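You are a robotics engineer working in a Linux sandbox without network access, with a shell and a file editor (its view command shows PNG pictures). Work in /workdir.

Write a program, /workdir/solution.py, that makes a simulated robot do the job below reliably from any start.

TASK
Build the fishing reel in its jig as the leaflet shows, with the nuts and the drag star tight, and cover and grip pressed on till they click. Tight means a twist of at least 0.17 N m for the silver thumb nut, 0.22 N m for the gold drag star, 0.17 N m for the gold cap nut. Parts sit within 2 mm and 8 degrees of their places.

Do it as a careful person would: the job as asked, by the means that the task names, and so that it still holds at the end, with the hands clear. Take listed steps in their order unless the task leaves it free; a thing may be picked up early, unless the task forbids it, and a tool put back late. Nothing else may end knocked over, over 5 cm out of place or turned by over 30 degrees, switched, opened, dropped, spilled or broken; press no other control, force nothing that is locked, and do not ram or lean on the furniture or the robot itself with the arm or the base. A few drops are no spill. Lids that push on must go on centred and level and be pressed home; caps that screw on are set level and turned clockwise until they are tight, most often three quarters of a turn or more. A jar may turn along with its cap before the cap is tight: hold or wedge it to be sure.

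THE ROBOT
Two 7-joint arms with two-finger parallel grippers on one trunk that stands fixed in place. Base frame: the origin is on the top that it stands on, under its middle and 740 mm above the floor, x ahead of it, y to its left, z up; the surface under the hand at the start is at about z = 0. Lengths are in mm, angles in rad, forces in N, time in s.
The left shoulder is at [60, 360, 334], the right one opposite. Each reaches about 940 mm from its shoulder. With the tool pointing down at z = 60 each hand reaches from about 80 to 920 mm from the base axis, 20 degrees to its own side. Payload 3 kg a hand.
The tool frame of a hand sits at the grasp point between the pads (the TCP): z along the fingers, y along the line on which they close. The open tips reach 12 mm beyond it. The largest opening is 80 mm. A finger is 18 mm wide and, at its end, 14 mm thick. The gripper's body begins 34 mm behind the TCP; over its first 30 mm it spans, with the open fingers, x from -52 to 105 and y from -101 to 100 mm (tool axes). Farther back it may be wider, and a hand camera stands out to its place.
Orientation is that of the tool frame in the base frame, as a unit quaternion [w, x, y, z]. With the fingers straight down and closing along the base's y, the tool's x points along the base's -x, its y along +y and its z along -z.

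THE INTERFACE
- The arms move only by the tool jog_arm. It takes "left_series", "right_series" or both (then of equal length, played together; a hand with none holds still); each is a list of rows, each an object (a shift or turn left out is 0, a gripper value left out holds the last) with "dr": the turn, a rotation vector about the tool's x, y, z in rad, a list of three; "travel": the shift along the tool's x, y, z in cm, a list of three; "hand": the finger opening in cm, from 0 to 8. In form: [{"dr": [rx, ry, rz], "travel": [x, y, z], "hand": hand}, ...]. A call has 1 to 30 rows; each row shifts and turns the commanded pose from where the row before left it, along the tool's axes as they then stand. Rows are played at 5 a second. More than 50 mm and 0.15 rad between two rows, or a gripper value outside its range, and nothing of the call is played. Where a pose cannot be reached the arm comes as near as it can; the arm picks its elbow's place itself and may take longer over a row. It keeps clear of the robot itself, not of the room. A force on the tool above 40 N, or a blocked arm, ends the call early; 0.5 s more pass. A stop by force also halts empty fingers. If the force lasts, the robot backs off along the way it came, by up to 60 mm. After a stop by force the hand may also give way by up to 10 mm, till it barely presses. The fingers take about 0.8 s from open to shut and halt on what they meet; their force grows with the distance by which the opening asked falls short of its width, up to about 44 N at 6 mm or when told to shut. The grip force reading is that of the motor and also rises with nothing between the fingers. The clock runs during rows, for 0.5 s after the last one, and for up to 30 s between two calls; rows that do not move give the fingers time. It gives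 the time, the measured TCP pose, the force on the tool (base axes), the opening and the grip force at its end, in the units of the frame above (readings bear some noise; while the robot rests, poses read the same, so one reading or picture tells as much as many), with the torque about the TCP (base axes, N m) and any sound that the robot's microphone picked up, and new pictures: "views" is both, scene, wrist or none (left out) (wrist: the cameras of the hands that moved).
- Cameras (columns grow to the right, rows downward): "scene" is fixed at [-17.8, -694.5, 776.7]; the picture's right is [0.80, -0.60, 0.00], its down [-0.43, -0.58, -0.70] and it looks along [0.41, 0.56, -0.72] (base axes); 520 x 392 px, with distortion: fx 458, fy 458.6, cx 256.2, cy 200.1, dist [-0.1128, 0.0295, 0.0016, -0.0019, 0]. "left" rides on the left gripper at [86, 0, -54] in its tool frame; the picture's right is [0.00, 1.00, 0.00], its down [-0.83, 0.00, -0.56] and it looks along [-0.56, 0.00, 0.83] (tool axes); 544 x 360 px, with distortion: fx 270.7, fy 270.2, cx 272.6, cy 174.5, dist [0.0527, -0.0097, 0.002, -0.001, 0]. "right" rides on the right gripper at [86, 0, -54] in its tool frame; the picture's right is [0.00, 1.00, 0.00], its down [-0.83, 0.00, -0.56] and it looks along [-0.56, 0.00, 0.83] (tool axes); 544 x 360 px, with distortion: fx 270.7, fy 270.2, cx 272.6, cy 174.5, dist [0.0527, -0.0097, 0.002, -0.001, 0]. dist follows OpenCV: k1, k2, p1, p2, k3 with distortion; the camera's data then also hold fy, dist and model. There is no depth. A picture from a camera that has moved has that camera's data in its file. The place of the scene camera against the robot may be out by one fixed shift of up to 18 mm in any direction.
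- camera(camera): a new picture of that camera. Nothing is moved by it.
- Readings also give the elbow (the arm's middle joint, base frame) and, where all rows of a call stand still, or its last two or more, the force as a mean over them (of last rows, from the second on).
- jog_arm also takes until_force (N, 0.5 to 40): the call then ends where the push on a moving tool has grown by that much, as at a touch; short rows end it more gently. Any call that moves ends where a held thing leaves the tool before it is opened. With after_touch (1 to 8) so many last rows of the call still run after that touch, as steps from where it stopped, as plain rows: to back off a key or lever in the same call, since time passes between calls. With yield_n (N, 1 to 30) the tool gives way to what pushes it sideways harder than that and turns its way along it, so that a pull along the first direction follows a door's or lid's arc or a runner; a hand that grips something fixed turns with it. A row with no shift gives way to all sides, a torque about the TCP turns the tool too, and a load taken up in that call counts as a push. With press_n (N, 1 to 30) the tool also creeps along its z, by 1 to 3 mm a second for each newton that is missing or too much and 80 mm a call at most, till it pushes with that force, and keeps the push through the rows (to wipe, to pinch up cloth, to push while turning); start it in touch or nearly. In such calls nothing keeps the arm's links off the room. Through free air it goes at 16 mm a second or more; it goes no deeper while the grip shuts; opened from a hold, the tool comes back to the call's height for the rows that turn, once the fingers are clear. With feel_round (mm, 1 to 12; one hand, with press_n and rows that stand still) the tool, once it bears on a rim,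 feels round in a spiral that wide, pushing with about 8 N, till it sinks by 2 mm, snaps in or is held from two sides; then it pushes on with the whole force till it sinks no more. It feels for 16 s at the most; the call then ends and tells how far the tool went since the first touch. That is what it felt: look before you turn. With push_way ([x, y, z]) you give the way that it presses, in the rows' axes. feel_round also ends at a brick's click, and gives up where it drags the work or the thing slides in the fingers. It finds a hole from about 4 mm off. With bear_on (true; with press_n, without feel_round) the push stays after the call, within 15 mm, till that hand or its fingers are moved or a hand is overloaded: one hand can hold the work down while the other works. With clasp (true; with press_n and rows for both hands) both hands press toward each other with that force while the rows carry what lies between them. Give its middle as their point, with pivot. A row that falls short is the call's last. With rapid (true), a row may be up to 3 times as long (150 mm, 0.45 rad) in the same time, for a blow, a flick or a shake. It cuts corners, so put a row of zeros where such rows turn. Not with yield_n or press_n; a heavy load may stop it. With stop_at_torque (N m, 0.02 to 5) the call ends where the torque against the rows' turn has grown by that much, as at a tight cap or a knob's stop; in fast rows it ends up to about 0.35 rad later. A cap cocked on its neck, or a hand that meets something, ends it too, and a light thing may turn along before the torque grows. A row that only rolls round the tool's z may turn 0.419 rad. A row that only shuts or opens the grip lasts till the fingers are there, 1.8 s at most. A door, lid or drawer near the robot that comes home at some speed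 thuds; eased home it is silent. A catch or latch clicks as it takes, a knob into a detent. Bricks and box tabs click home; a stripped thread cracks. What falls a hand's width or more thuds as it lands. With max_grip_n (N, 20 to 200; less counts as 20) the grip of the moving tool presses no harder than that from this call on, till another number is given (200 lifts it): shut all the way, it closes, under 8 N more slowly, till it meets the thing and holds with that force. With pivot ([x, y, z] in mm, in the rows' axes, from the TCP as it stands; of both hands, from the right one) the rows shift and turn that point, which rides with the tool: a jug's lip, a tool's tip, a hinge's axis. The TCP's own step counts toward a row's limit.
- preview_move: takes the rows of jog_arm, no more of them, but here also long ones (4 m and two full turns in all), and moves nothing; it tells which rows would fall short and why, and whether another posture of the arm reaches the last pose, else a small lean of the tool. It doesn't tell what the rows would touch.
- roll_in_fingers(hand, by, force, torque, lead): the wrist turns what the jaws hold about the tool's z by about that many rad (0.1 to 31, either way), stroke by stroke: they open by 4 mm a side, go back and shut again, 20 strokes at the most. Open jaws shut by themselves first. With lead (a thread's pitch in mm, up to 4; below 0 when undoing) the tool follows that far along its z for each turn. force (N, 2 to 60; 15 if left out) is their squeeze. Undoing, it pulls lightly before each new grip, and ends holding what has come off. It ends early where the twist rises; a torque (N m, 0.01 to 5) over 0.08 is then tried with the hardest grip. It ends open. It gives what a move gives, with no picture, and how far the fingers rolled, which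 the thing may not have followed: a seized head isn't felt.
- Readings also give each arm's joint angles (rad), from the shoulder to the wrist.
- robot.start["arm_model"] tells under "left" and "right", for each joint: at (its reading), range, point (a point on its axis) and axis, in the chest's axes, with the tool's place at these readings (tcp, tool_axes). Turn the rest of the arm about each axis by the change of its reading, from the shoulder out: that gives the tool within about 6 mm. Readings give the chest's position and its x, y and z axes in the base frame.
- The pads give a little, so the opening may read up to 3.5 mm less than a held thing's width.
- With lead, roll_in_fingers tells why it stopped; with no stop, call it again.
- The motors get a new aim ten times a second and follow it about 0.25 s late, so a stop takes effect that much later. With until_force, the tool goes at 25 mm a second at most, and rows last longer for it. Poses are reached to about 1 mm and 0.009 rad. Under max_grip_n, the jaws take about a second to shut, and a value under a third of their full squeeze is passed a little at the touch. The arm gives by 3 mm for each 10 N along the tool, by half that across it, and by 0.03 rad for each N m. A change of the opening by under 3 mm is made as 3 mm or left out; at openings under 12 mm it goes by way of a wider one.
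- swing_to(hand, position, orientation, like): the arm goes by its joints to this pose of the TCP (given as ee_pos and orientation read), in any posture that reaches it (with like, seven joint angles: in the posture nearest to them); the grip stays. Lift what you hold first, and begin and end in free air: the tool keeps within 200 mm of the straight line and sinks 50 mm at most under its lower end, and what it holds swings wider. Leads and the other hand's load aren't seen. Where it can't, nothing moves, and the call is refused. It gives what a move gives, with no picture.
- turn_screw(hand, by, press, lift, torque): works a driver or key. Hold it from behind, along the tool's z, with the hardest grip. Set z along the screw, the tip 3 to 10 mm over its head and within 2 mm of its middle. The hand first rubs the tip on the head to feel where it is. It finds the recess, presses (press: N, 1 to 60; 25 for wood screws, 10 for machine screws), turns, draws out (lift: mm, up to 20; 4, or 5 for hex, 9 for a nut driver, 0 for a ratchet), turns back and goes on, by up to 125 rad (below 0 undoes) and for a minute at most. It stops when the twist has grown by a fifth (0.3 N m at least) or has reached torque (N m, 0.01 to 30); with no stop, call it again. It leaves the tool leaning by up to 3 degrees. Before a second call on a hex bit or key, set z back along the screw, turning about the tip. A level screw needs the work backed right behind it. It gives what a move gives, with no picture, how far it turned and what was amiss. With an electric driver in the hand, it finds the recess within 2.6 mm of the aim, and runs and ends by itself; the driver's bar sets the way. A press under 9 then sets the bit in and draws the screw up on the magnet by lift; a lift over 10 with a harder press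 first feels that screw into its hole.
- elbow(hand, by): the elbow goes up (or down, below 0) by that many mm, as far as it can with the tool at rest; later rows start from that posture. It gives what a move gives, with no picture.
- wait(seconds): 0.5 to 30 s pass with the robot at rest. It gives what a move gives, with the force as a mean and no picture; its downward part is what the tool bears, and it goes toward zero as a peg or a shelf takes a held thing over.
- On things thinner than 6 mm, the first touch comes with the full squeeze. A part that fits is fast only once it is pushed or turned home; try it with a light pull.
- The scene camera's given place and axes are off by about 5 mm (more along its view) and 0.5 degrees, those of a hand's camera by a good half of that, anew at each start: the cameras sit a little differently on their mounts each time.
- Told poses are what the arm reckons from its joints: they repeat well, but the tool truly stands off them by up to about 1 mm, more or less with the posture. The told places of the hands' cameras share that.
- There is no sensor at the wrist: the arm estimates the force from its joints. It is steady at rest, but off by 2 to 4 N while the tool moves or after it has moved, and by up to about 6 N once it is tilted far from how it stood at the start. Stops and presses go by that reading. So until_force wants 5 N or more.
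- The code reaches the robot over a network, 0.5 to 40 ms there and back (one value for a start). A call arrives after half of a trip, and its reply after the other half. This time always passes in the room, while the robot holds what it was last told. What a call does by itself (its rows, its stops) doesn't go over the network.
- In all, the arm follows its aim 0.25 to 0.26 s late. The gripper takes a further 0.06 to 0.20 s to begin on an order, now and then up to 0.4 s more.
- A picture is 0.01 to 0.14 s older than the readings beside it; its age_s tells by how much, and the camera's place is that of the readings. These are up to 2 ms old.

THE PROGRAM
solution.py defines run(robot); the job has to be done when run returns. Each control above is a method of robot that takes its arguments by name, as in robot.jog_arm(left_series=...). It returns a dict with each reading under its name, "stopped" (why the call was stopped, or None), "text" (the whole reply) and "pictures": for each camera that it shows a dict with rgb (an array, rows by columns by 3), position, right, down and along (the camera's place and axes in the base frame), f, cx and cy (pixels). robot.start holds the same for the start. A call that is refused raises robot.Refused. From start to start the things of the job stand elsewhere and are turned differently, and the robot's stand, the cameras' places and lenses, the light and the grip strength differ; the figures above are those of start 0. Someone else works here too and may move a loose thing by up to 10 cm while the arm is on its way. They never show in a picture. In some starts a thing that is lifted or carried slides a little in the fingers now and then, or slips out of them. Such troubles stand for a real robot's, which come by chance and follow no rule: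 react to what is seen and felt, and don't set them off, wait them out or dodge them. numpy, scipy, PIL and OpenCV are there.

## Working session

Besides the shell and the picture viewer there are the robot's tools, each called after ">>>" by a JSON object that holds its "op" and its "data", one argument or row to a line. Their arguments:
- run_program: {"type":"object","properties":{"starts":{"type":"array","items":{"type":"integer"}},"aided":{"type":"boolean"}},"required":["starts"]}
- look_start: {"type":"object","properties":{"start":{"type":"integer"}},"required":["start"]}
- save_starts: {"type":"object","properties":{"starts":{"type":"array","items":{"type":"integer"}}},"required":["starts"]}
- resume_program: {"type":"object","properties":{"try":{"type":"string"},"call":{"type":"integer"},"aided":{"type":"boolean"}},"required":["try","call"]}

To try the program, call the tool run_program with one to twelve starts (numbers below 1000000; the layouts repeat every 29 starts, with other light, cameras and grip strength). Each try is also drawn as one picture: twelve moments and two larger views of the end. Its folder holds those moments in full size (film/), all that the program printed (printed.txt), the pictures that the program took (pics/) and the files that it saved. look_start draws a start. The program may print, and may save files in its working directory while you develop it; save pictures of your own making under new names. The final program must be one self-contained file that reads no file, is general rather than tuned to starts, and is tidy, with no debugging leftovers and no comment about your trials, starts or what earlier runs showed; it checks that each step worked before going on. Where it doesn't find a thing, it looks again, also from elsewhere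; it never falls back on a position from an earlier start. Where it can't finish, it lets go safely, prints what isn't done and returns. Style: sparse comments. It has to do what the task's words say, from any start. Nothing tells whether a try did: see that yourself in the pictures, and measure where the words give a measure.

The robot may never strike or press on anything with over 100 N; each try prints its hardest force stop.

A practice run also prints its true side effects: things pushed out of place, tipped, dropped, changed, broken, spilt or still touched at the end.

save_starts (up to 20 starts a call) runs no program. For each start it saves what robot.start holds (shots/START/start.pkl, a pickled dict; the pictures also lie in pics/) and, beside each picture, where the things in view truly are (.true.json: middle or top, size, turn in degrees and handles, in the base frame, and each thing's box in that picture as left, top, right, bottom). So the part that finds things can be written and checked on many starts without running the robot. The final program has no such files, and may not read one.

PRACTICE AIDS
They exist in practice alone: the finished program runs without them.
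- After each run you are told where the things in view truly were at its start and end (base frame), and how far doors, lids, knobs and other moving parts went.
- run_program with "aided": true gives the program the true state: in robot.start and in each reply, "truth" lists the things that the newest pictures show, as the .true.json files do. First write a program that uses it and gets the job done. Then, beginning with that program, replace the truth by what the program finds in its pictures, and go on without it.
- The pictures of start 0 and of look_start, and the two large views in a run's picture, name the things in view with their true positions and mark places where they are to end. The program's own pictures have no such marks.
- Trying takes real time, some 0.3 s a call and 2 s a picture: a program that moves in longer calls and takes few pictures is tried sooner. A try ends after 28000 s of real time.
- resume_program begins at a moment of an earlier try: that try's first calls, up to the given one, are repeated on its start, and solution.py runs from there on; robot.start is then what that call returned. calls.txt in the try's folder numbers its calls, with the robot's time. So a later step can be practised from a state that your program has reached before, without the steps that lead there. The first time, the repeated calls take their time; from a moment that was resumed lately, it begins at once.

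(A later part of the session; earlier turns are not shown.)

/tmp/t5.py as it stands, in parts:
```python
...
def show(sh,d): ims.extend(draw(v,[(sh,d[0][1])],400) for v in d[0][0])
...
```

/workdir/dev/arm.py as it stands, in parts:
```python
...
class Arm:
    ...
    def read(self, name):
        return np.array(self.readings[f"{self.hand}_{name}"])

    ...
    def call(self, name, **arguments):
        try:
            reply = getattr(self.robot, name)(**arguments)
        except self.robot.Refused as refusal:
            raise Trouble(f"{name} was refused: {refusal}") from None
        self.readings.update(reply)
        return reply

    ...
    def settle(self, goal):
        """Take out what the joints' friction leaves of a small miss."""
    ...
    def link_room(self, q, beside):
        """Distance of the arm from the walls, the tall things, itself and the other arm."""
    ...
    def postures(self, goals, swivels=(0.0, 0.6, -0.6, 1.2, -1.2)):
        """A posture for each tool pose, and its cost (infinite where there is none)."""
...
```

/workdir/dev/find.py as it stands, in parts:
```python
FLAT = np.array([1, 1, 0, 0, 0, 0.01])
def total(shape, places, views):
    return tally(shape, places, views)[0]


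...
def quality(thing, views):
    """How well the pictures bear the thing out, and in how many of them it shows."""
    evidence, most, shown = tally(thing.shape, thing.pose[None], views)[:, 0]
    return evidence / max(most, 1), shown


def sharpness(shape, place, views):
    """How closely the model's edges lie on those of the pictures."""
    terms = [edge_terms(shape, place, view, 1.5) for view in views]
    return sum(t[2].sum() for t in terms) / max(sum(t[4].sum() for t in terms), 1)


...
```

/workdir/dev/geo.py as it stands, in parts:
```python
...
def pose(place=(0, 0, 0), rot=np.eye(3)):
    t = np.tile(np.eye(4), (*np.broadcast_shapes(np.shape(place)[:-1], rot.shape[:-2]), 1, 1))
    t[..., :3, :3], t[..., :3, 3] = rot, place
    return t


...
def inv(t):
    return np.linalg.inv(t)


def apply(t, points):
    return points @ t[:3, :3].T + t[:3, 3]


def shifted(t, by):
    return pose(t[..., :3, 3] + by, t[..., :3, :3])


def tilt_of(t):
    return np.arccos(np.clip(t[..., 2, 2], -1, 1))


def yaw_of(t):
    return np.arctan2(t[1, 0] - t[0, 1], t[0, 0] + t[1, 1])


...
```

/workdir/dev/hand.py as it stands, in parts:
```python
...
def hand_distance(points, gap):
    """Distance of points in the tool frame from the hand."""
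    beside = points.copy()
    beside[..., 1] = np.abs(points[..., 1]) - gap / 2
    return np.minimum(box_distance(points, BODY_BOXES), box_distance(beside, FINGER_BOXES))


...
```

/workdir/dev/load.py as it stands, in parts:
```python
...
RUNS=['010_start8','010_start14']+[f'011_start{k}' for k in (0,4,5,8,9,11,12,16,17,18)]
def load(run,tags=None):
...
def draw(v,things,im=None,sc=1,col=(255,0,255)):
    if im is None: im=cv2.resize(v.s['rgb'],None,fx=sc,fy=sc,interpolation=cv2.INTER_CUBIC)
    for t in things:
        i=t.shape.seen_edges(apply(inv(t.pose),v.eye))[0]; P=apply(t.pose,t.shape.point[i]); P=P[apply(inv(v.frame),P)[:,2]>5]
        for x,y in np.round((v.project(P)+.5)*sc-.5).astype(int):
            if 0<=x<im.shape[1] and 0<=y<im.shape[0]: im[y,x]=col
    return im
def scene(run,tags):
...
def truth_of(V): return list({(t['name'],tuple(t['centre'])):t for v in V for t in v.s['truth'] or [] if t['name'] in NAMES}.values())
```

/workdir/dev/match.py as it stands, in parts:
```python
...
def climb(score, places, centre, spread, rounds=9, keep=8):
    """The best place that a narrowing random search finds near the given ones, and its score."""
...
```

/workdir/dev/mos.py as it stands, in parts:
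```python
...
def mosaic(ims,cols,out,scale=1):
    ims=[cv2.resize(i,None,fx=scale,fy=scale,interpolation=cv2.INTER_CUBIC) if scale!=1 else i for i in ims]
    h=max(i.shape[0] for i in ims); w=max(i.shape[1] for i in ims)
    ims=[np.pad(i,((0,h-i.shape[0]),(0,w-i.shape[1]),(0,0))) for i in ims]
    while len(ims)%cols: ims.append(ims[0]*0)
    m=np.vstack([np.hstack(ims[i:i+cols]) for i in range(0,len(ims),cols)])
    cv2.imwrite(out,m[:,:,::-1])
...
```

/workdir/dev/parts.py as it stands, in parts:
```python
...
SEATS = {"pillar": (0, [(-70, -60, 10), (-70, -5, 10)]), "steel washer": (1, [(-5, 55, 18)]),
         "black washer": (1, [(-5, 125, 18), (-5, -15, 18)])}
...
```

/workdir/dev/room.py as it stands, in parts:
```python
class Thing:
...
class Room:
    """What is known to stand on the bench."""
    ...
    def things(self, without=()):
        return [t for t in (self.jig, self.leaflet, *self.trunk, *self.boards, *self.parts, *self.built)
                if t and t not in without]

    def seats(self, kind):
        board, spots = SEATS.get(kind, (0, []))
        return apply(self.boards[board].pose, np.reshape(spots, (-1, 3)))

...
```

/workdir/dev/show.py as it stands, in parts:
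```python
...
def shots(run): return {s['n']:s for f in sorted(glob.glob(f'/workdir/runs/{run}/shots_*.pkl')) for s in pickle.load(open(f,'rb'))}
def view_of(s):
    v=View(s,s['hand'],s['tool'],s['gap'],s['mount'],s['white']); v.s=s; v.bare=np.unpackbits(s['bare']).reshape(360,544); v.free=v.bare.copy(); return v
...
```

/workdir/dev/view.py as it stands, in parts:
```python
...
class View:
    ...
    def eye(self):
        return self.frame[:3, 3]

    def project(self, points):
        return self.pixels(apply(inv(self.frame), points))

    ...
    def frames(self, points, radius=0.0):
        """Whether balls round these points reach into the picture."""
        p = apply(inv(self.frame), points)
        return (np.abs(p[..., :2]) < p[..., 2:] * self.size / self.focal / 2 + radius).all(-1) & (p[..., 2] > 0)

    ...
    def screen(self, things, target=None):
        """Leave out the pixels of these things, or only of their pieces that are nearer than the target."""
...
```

```bash
cd /workdir; cat runs/013_start0/log.txt | cut -c1-420
```

```text
resumed entry 0 134 255.80 255.80
(arm_model chest axes chest position left joints allow a turn about the tool's z of left_contact_force left_ee_pos left_elbow left_finger_force left_finger_gap left_joint angles left_orientation left_torque pictures right_contact_force right_ee_pos right_elbow right_finger_force right_finger_gap right_joint angles right_orientation right_torque stopped text time_s truth)
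step  off (0.11 0.02 9.19) aim (0.36 0.25 9.03) F (1.80 1.30 -1.30) M (1.82 1.22 -1.13) 
step  off (0.21 -0.08 7.89) aim (0.36 0.25 8.03) F (1.00 -1.10 -1.60) M (1.14 -0.79 -1.55) 
step  off (0.11 -0.08 7.79) aim (0.36 0.25 7.03) F (1.00 -1.10 -1.60) M (1.00 -1.11 -1.57) 
step  off (0.21 -0.08 6.09) aim (0.36 0.25 6.03) F (0.90 0.00 -1.20) M (1.01 -0.03 -1.25) 
step  off (0.01 -0.08 5.39) aim (0.36 0.25 5.03) F (-0.10 -0.30 -0.30) M (0.21 -0.34 -0.43) 
step  off (0.11 0.02 3.99) aim (0.36 0.25 4.03) F (1.60 0.10 -0.70) M (1.30 0.10 -0.70) 
step  off (0.21 0.22 2.99) aim (0.36 0.25 3.03) F (1.50 0.40 -1.50) M (1.45 0.48 -1.44) 
step  off (0.21 0.22 2.89) aim (0.36 0.25 2.03) F (1.60 0.30 -1.50) M (1.52 0.45 -1.48) 
step  off (0.01 -0.08 1.79) aim (0.36 0.25 1.03) F (1.20 -1.40 -0.40) M (1.10 -1.41 -0.41) 
!! FORCE 144 left jog_arm stopped in row 3 (left hand): the force on the tool passed its limit at 40 N (the readings are from after the stop); the
step stopped in row 3 (left hand): the force on the tool passed its limit at 40 N (the readings are from  off (0.01 -0.18 0.49) aim (0.01 -0.18 0.49) F (0.50 0.00 0.20) M (-13.21 21.84 82.18) 
step  off (0.31 -0.18 0.49) aim (0.01 -0.18 -0.51) F (0.90 1.20 2.70) M (1.16 0.48 1.13) 
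step  off (0.51 -0.48 0.39) aim (0.01 -0.18 -1.51) F (-0.70 0.30 4.60) M (-0.56 0.34 4.59) 
step  off (0.51 -0.48 0.39) aim (0.01 -0.18 -2.51) F (-0.20 0.50 7.10) M (-0.17 0.36 7.21) 
step  off (0.51 -0.48 0.39) aim (0.01 -0.18 -3.51) F (-1.00 1.20 10.10) M (-0.98 1.23 10.16) 
!! FORCE 151 left jog_arm stopped in row 12 (left hand): the force on the tool passed its limit at 40 N (the readings are from after the stop); th
offset stopped in row 12 (left hand): the force on the tool passed its limit at 40 N (the readings are from off (-0.49 1.22 1.99) aim (-0.49 1.22 1.99) F (1.90 -4.90 -3.40) M  
 rest  off (-0.59 1.12 0.69) aim (-0.49 1.22 1.99) F (0.70 0.20 -2.30) M (0.88 -0.23 -1.72) 
offset stopped in row 6 (left hand): the force on the tool changed by as much as was asked; the commanded p off (0.41 -1.88 7.39) aim (0.41 -1.88 7.39) F (1.10 0.60 -1.20) M  
 rest  off (0.41 -1.98 7.19) aim (0.41 -1.88 7.39) F (1.30 0.80 -1.00) M (1.26 0.90 -0.94) 
offset stopped in row 8 (left hand): the force on the tool changed by as much as was asked; the commanded p off (0.91 0.62 5.39) aim (0.91 0.62 5.39) F (1.20 -0.40 -0.20) M  
 rest  off (0.91 0.52 5.49) aim (0.91 0.62 5.39) F (1.40 -0.30 -0.30) M (1.42 -0.36 -0.35) 
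rim 1 stopped in row 5 (left hand): the force on the tool changed by as much as was asked; the commanded p off (0.71 3.12 7.39) aim (0.71 3.12 7.39) F (0.90 -0.50 -1.30) M  
 rest  off (0.61 3.12 7.39) aim (0.71 3.12 7.39) F (1.10 -0.40 -1.30) M (0.95 -0.41 -1.30) 
rim 2 stopped in row 4 (left hand): the force on the tool changed by as much as was asked; the commanded p off (0.11 2.82 7.19) aim (0.11 2.82 7.19) F (1.20 -1.00 -0.40) M  
 rest  off (0.11 2.82 7.19) aim (0.11 2.82 7.19) F (1.20 -1.00 -0.90) M (1.10 -1.02 -0.84) 
rim 3 stopped in row 3 (left hand): the force on the tool changed by as much as was asked; the commanded p off (0.11 3.12 6.99) aim (0.11 3.12 6.99) F (1.50 -0.70 -2.40) M  
 rest  off (0.21 3.02 6.99) aim (0.11 3.12 6.99) F (1.00 -0.80 -2.50) M (0.99 -0.71 -2.07) 
rim 5 stopped in row 3 (left hand): the force on the tool changed by as much as was asked; the commanded p off (1.01 2.92 6.69) aim (1.01 2.92 6.69) F (1.50 -0.20 -0.20) M  
 rest  off (1.01 2.92 6.69) aim (1.01 2.92 6.69) F (1.50 -0.50 -0.90) M (1.55 -0.48 -0.75) 
!! FORCE 183 left jog_arm stopped in row 2 (left hand): the force on the tool passed its limit at 44 N (the readings are from after the stop); the
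feel stopped in row 2 (left hand): the force on the tool passed its limit at 44 N (the readings are from  off (0.01 0.62 0.99) aim (0.01 0.62 0.99) F (0.80 -0.20 -0.30) M (0.54 0.07 5.08) 
e: [0.07, -0.07, -0.03]
right_finger_gap: 80.0
right_finger_force: 0.2
right_joint angles: [0.0, -0.698, 0.0, 1.829, 0.0, 2.012, 0.002]
right_elbow: [-79.7, -360.1, 629.2]
left joints allow a turn about the tool's z of: [2.269, -5.061]
the left tool went since the first touch: [-1.2, -2.4, -5.8]
chest position: [-0.3, -0.1, 333.9]
chest axes: [[1.0, 0.0, 0.0001], [0.0, 1.0, 0.0], [-0.0001, 0.0, 1.0]]
stops so far: 3, the hardest at 44 N
stopped in row 2 (left hand): the force on the tool passed its limit at 44 N (the readings are from after the stop); the commanded pose is now the measured one
  in hand end (-1.00 -0.04 -0.02) (0.19 -0.55 -0.03) (0.46 0.79) 0.34 gap 20.70
```

```bash
cd /workdir; cat >> dev/show.py <<'EOF'
def state(run,call=None):
    f=sorted(glob.glob(f'/workdir/runs/{run}/state_*.pkl')); st=pickle.load(open(f[-1] if call is None else f'/workdir/runs/{run}/state_{call:04d}.pkl','rb'))
    rd=dict(st['rd'],pictures={h:dict(rgb=np.full((360,544,3),99,np.uint8)) for h in('left','right')}); room=Room(); arms=[Arm(None,rd,h,room) for h in('left','right')]; arms[0].other,arms[1].other=arms[::-1]
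    U=lambda ts:[Thing(k,p) for k,p,*_ in ts]
    room.jig,room.leaflet,room.boards,room.parts,room.built,room.mat=Thing('jig',st['jig']),Thing('leaflet',st['leaflet']),U(st['boards']),U(st['parts']),U(st['built']),st['mat']
    return room,arms,st
EOF
cat > /tmp/t21.py <<'EOF'
exec(open('/workdir/dev/show.py').read())
room,arms,st=state('012_start2',138); S=shots('012_start2')
for p in room.parts: print(p.kind,p.middle,round(np.degrees(tilt_of(p.pose))))
for n in (61,62,63,64,66,67):
    t=S[n]['tool']; print(n,t[:3,3],'x',t[:3,0],'z',t[:3,2])
    for dz in (0,-15,-30) if n==64 else (0,):
        T=shifted(t,Z*dz); print('  ',dz,[(p.kind,round(float(hand_distance(apply(inv(T),p.points),S[n]['gap']).min()),1)) for p in room.things() if hand_distance(apply(inv(T),p.points),S[n]['gap']).min()<40])
        a=arms[S[n]['hand']=='right']; q,c=a.postures(T[None]); print('     ',np.round(q,2).tolist(),c,a.link_room(q,a.other.home))
EOF
python3 /tmp/t21.py
```

```text
spool [502.9 306.3  47. ] 9
head plate [408.8 151.6  47.4] 0
foot [352.  300.8  23. ] 90
crank [ 546.5 -612.3    9. ] 90
cover [425.8  -4.4  12.6] 0
star [ 292.4 -415.8   18.3] 0
bush [233.  310.7   8. ] 0
gear [ 510.9 -439.5    5.2] 0
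cap [320.3 -91.6   8.8] 0
pillar [ 284.1 -599.2   33. ] 73
pillar [ 442.2 -111.9   16.4] 90
nut [332.1 407.6  17.8] 3
nut [219.6 126.3   7.1] 0
steel washer [ 349.4 -209.8   19.6] 0
sleeve [ 183.4 -312.2    8.9] 0
black washer [ 349.6 -139.5   19.2] 0
black washer [ 349.7 -279.6   19.3] 0
grip [ 360.1 -334.2   26.3] 0
pinion [ 145.6 -109.6    6. ] 0
61 [190.6 239.   68.7] x [ 0.5 -0.9 -0.1] z [-0.1  0.1 -1. ]
   0 []
      [[1.35, 0.58, 0.0, 2.02, 0.15, 0.48, -0.87]] [0.] [43.2]
62 [220.1 236.2  61.6] x [-0.9  0.   0.3] z [-0.3  0.  -0.9]
   0 [('bush', 32.6)]
      [[1.25, 0.66, -0.0, 1.84, 0.45, 0.81, 0.91]] [0.] [57.3]
63 [218.8 309.9  75.7] x [ 0.5 -0.9 -0.1] z [-0.1  0.1 -1. ]
   0 []
      [[0.0, 0.0, 0.0, 0.0, 0.0, 0.0, 0.0]] [inf] [108.9]
64 [194.2 234.2  64.8] x [ 0.5 -0.9 -0.1] z [-0.1  0.1 -1. ]
   0 []
      [[0.0, 0.0, 0.0, 0.0, 0.0, 0.0, 0.0]] [inf] [108.9]
   -15 []
      [[0.0, 0.0, 0.0, 0.0, 0.0, 0.0, 0.0]] [inf] [108.9]
   -30 []
      [[0.0, 0.0, 0.0, 0.0, 0.0, 0.0, 0.0]] [inf] [108.9]
66 [220.1 237.7  61.4] x [-0.9 -0.   0.3] z [-0.3 -0.  -0.9]
   0 [('bush', 32.1)]
      [[1.25, 0.67, -0.0, 1.83, 0.45, 0.81, 0.91]] [0.] [56.6]
67 [218.4 310.5  75.5] x [ 0.5 -0.9 -0.1] z [-0.1  0.1 -1. ]
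   0 []
      [[0.0, 0.0, 0.0, 0.0, 0.0, 0.0, 0.0]] [inf] [108.9]
```

```bash
cd /workdir; ls runs/012_start2/film; python3 - <<'EOF'
import cv2,glob,numpy as np
f=sorted(glob.glob('/workdir/runs/012_start2/film/*'))
print([cv2.imread(x).shape for x in f])
cv2.imwrite('/tmp/m.png',np.hstack([cv2.imread(f[i]) for i in (9,11)]))
EOF
```

```text
00_0s.png
01_27s.png
02_49s.png
03_72s.png
04_102s.png
05_121s.png
06_180s.png
07_212s.png
08_250s.png
09_317s.png
10_384s.png
11_458s.png
[(400, 640, 3), (400, 640, 3), (400, 640, 3), (400, 640, 3), (400, 640, 3), (400, 640, 3), (400, 640, 3), (400, 640, 3), (400, 640, 3), (400, 640, 3), (400, 640, 3), (400, 640, 3)]
```

View /tmp/m.png

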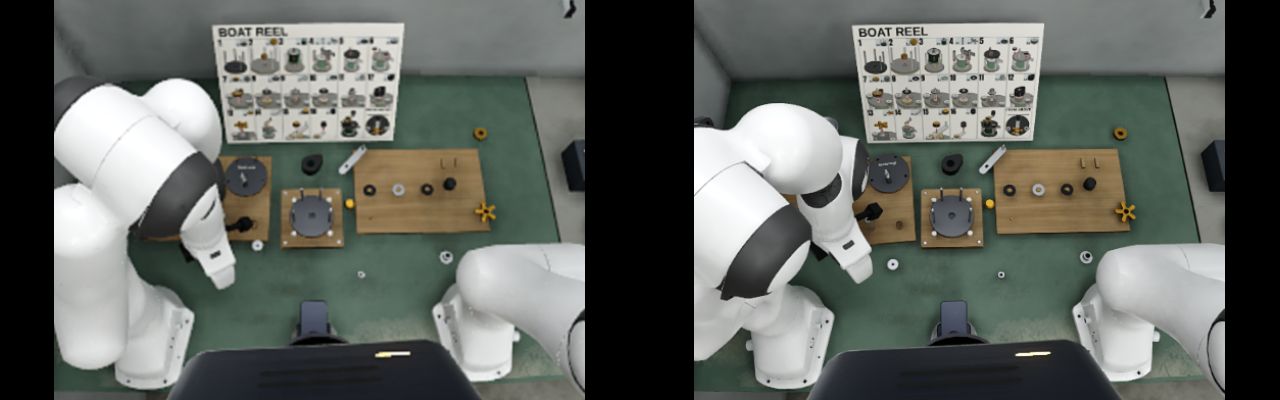

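```bash
cd /workdir; cat > /tmp/t22.py <<'EOF'
exec(open('/workdir/dev/show.py').read())
room,arms,st=state('012_start2',138); S=shots('012_start2')
print([ (b.pose[:2,3],np.degrees(yaw_of(b.pose))) for b in room.boards], room.seats('pillar'))
V=[]
for n in range(56):
    s=S[n]; s['mount']=st['arms'][s['hand']=='right'][0]; V.append(view_of(s)); V[-1].n=n
print([(v.n,v.hand[0],int(v.eye[2])) for v in V])
P=np.array([290,215,40.]); C=np.array([433,-104,20.])
ims=[]
for T in (P,C):
  for v in V[16:]:
    if v.frames(T):
        c=v.project(T); im=draw(v,[*room.boards,*room.parts],sc=2); im[cv2.resize(v.bare,None,fx=2,fy=2)==0]//=2; x,y=np.clip(c,75,v.size-75).astype(int); im=im[(y-75)*2:(y+75)*2,(x-75)*2:(x+75)*2].copy(); cv2.putText(im,str(v.n),(4,16),0,.6,(255,255,0),1); ims.append(im)
mosaic(ims[:20],5,'/tmp/m.png')
EOF
python3 /tmp/t22.py
```

```text
[(array([361.3, 249.1]), 1.1183147919779057), (array([ 353.5, -264.8]), -0.0404401177949811)] [[292.5 187.7  10. ]
 [291.4 242.7  10. ]]
[(0, 'l', 471), (1, 'l', 471), (2, 'r', 472), (3, 'r', 473), (4, 'l', 214), (5, 'l', 215), (6, 'l', 224), (7, 'l', 208), (8, 'l', 183), (9, 'r', 216), (10, 'r', 215), (11, 'r', 224), (12, 'r', 208), (13, 'r', 185), (14, 'r', 287), (15, 'r', 310), (16, 'r', 309), (17, 'r', 310), (18, 'r', 310), (19, 'r', 309), (20, 'r', 310), (21, 'l', 309), (22, 'l', 308), (23, 'l', 309), (24, 'l', 308), (25, 'l', 309), (26, 'l', 286), (27, 'l', 308), (28, 'l', 309), (29, 'l', 308), (30, 'l', 308), (31, 'l', 308), (32, 'l', 308), (33, 'l', 308), (34, 'l', 286), (35, 'r', 309), (36, 'r', 309), (37, 'r', 310), (38, 'r', 310), (39, 'r', 286), (40, 'r', 287), (41, 'r', 309), (42, 'r', 309), (43, 'r', 309), (44, 'l', 308), (45, 'l', 287), (46, 'l', 308), (47, 'l', 308), (48, 'l', 308), (49, 'l', 308), (50, 'l',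 309), (51, 'l', 286), (52, 'l', 308), (53, 'l', 308), (54, 'l', 286), (55, 'l', 287)]
```

View /tmp/m.png

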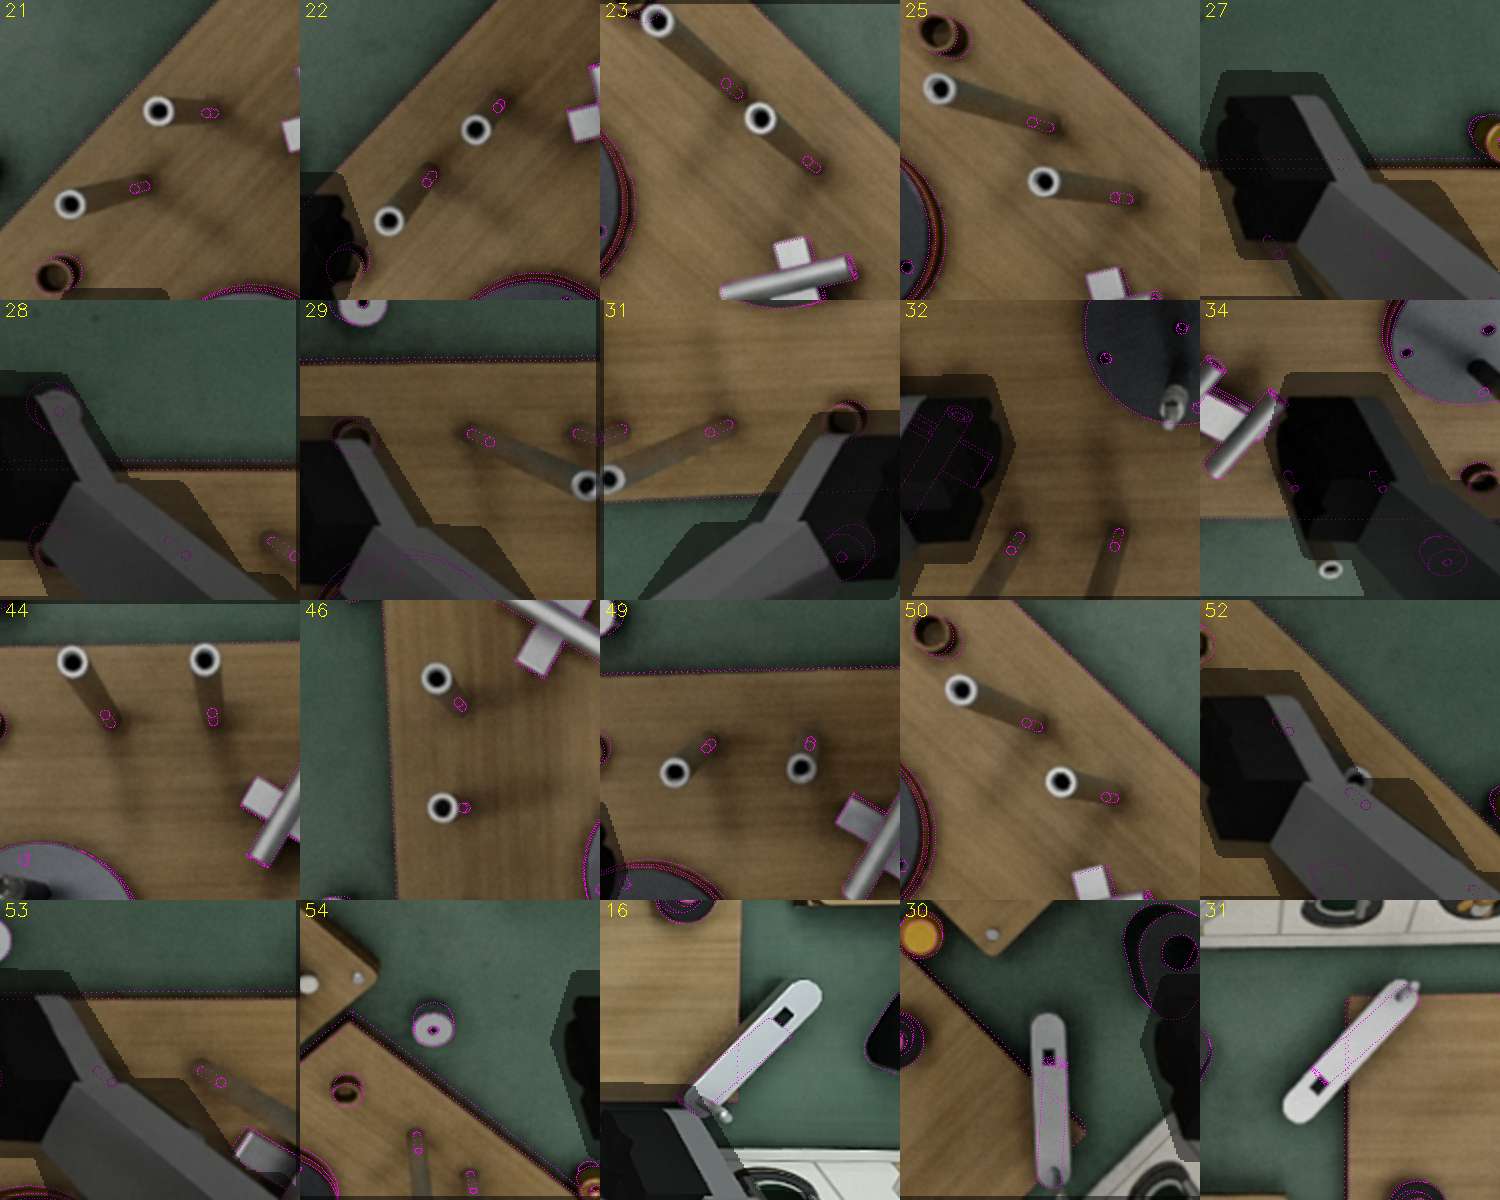

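```bash
cd /workdir; python3 dev/show.py 012_start0
```

```text
37 left [ 209.8 -126.3   68.7] [('inspect', ['bush'])]
38 left [ 210.4 -156.8   61.2] [('inspect', ['bush'])]
41 left [ 209.  -131.7   19.8] [('grasped', ['bush'])]
42 left [238.2  50.9  95.5] [('host', ['jig'])]
43 left [288.6   0.9  85.3] [('hover', ['bush']), ('host', ['jig'])]
44 left [288.1   0.4  50.7] [('entry', ['bush'])]
45 left [288.1  -0.   41.2] [('inserted', [])]
46 left [288.5   0.4  84.8] [('check', ['bush'])]
47 left [244.7   0.1 116. ] [('check', ['bush'])]
48 left [285.4   8.7 124.5] [('check', ['bush'])]
54 right [331.5 328.  154.5] [('inspect', ['spool'])]
55 right [331.9 353.2 158.2] [('inspect', ['spool'])]
58 right [347.4 354.6  97.6] [('grasped', ['spool'])]
59 right [210.   74.8 212.1] [('host', ['bush'])]
60 right [285.8   0.4 201.6] [('hover', ['spool']), ('host', ['bush'])]
61 right [284.8   0.6 127.5] [('entry', ['spool'])]
62 right [285.6   1.2 115.4] [('inserted', [])]
63 right [284.5   0.6 201.9] [('check', ['spool'])]
64 right [306.  -34.7 155.7] [('check', ['spool'])]
65 right [278.4  -4.1 164. ] [('check', ['spool'])]
```

```bash
cd /workdir; python3 dev/show.py 012_start0 41 42 43 44 47 58 59 60 61
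```

```text
(no output)
```

View /tmp/m.png

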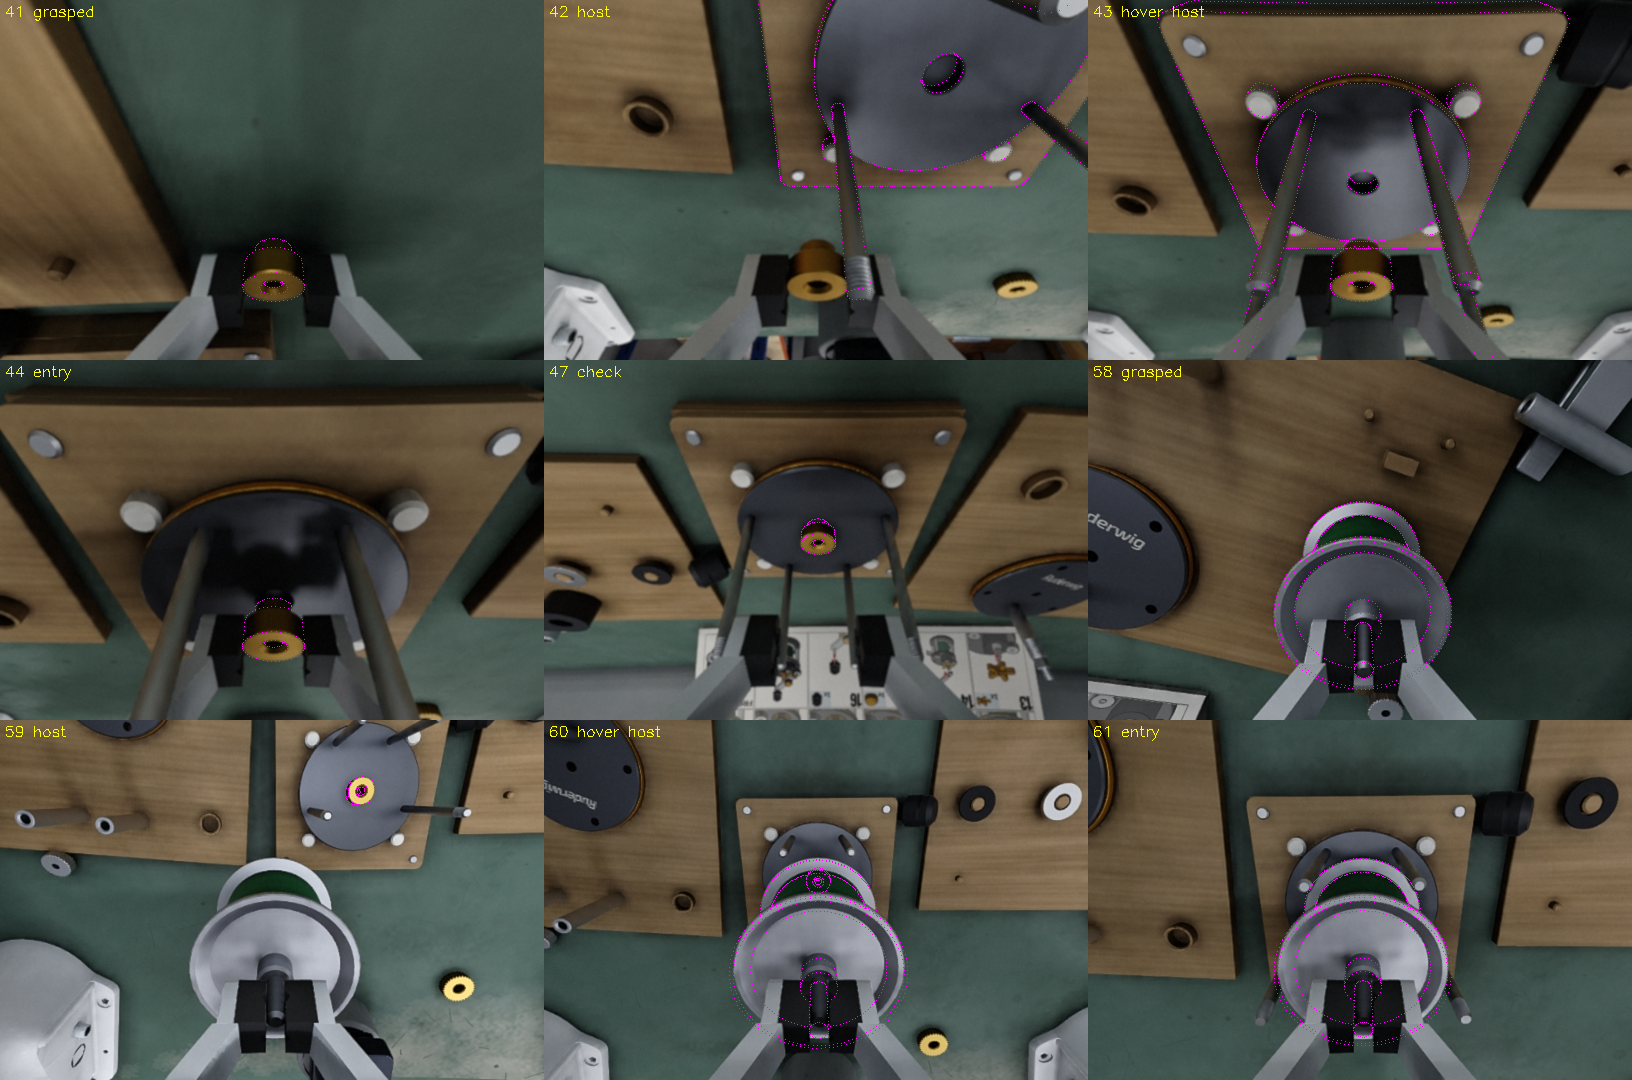

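```bash
cd /workdir
cat > /tmp/t23.py <<'EOF'
exec(open('/workdir/dev/show.py').read())
def dataset(run):
    if run in RUNS:
        V,room=scene(run,['survey']); T=truth_of(load(run,['survey','high'])[0]); return V,room,T
    room,arms,st=state(run,int(sorted(glob.glob(f'/workdir/runs/{run}/state_*.pkl'))[0][-8:-4])); room.parts=[]
    S={s['n']:s for s in pickle.load(open(f'/workdir/runs/{run}/shots_00_000.pkl','rb'))}; V=[]
    for s in S.values():
        s['mount']=st['arms'][s['hand']=='right'][0]; v=view_of(s)
        if 270<v.eye[2]<330 and len(V)<21 and s['n']>=14: V.append(v)
    return V,room,truth_of([view_of(s) for s in S.values()])
if __name__=='__main__' and 't23' in sys.argv[0]:
  for run in sys.argv[1:]:
    V,room,T=dataset(run); out=[]
    for v in V: v.screen(room.things())
    for kind in SEATS:
        for seat in room.seats(kind):
            row=[]
            for off in (0,25):
                p=Thing(kind,pose(seat+[off,off,0])); p.pose=climb(lambda q:total(p.shape,q,V),p.pose[None],np.zeros(3),1.5*FLAT,5)[0]
                q=quality(p,V); row.append(f"{q[0]:.2f}/{q[1]:.1f}/{sharpness(p.shape,p.pose,V):.2f}/{np.linalg.norm(p.pose[:3,3]-seat-[off,off,0]):.1f}")
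            out.append(kind[:3]+' '+' '.join(row))
    print(run,' | '.join(out),flush=True)
EOF
python3 /tmp/t23.py 012_start2 012_start0 010_start8 010_start14 011_start4 011_start5 011_start9 011_start11 011_start12 011_start16 011_start17 011_start18
```

```text
012_start2 pil 0.25/7.1/0.25/2.0 -0.38/7.1/0.08/5.3 | pil 0.32/5.9/0.26/2.1 -0.27/5.9/0.07/6.3 | ste 0.88/4.0/0.48/0.7 -0.63/4.6/0.08/6.7 | bla 0.53/6.8/0.39/0.8 -0.58/7.0/0.12/6.8 | bla 0.55/5.2/0.43/1.2 -0.63/3.8/0.09/6.2
012_start0 pil 0.30/5.7/0.25/2.6 -0.33/6.6/0.07/4.8 | pil 0.35/6.5/0.25/2.9 -0.38/6.4/0.06/5.2 | ste 0.77/6.0/0.32/0.5 -0.62/6.2/0.07/6.7 | bla 0.44/6.0/0.31/0.9 -0.51/6.1/0.09/6.3 | bla 0.54/5.2/0.33/0.5 -0.39/4.8/0.07/7.5
010_start8 pil 0.34/6.0/0.24/2.1 -0.38/5.2/0.06/2.5 | pil 0.34/4.7/0.27/1.9 -0.46/4.1/0.05/9.1 | ste 0.80/5.8/0.42/0.6 -0.62/5.5/0.05/7.0 | bla 0.52/5.0/0.45/0.4 -0.63/4.6/0.06/2.2 | bla 0.55/5.7/0.44/0.5 -0.65/6.3/0.07/5.3
010_start14 pil 0.31/6.2/0.28/2.4 -0.36/6.2/0.07/5.2 | pil 0.44/5.7/0.29/2.5 -0.40/6.2/0.06/3.8 | ste 0.85/5.4/0.47/0.4 -0.63/5.3/0.07/6.9 | bla 0.50/6.5/0.39/0.5 -0.58/6.9/0.10/5.6 | bla 0.52/6.4/0.38/0.5 -0.61/6.6/0.06/7.8
011_start4 pil 0.24/5.7/0.31/2.3 -0.25/6.1/0.11/2.0 | pil 0.40/5.9/0.34/2.4 -0.42/6.3/0.09/1.2 | ste 0.82/4.0/0.41/1.1 -0.60/4.1/0.09/7.6 | bla 0.55/5.8/0.41/0.5 -0.57/6.1/0.11/7.1 | bla 0.55/3.8/0.47/0.4 -0.66/3.2/0.09/6.3
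011_start5 pil 0.29/6.2/0.29/1.8 -0.35/6.2/0.06/6.6 | pil 0.39/6.1/0.34/1.6 -0.43/6.4/0.07/0.7 | ste 0.84/4.0/0.42/0.6 -0.62/4.1/0.09/6.7 | bla 0.47/5.9/0.44/0.4 -0.58/6.1/0.12/6.8 | bla 0.50/3.9/0.42/0.5 -0.66/3.4/0.09/5.6
011_start9 pil 0.39/3.6/0.40/2.0 -0.40/3.9/0.09/4.5 | pil 0.41/3.4/0.37/2.1 -0.43/3.5/0.07/6.7 | ste 0.75/5.8/0.38/0.7 -0.62/5.9/0.06/6.6 | bla 0.58/6.4/0.37/0.6 -0.61/4.6/0.10/4.0 | bla 0.56/5.0/0.39/0.8 -0.65/4.9/0.07/5.4
011_start11 pil 0.34/5.9/0.28/1.6 -0.35/5.3/0.09/2.0 | pil 0.41/6.2/0.31/1.3 -0.44/5.1/0.08/5.2 | ste 0.82/5.0/0.40/0.4 -0.67/4.1/0.07/1.4 | bla 0.48/4.4/0.38/0.2 -0.64/3.8/0.08/6.0 | bla 0.51/5.7/0.36/0.2 -0.58/5.3/0.08/6.0
011_start12 pil 0.35/5.1/0.36/2.3 -0.33/5.2/0.09/6.1 | pil 0.42/6.0/0.37/2.4 -0.42/4.8/0.10/5.4 | ste 0.78/5.4/0.33/0.6 -0.63/5.1/0.09/5.3 | bla 0.41/5.0/0.39/0.7 -0.58/6.0/0.09/5.7 | bla 0.43/8.3/0.35/0.4 -0.43/6.7/0.12/5.2
011_start16 pil 0.32/4.7/0.26/2.1 -0.36/4.9/0.07/1.7 | pil 0.39/6.0/0.32/1.7 -0.44/4.7/0.08/7.0 | ste 0.81/5.3/0.43/0.8 -0.62/5.2/0.08/6.4 | bla 0.43/5.0/0.38/0.4 -0.61/5.6/0.08/6.2 | bla 0.44/7.8/0.37/0.4 -0.68/5.8/0.04/7.5
011_start17 pil 0.32/6.3/0.29/2.3 -0.37/6.2/0.10/7.1 | pil 0.38/6.2/0.32/2.2 -0.42/6.3/0.09/5.1 | ste 0.82/3.6/0.46/0.0 -0.63/4.1/0.08/6.5 | bla 0.48/5.9/0.43/0.2 -0.58/6.6/0.13/4.9 | bla 0.53/4.4/0.41/0.4 -0.64/4.6/0.08/5.4
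011_start18 pil 0.43/6.0/0.30/2.4 -0.35/5.7/0.10/5.9 | pil 0.41/5.7/0.31/2.2 -0.38/5.6/0.11/8.3 | ste 0.79/6.4/0.40/0.2 -0.60/6.1/0.07/8.0 | bla 0.39/5.8/0.39/0.7 -0.62/5.7/0.10/4.4 | bla 0.41/6.8/0.36/0.1 -0.63/7.1/0.08/7.6
```

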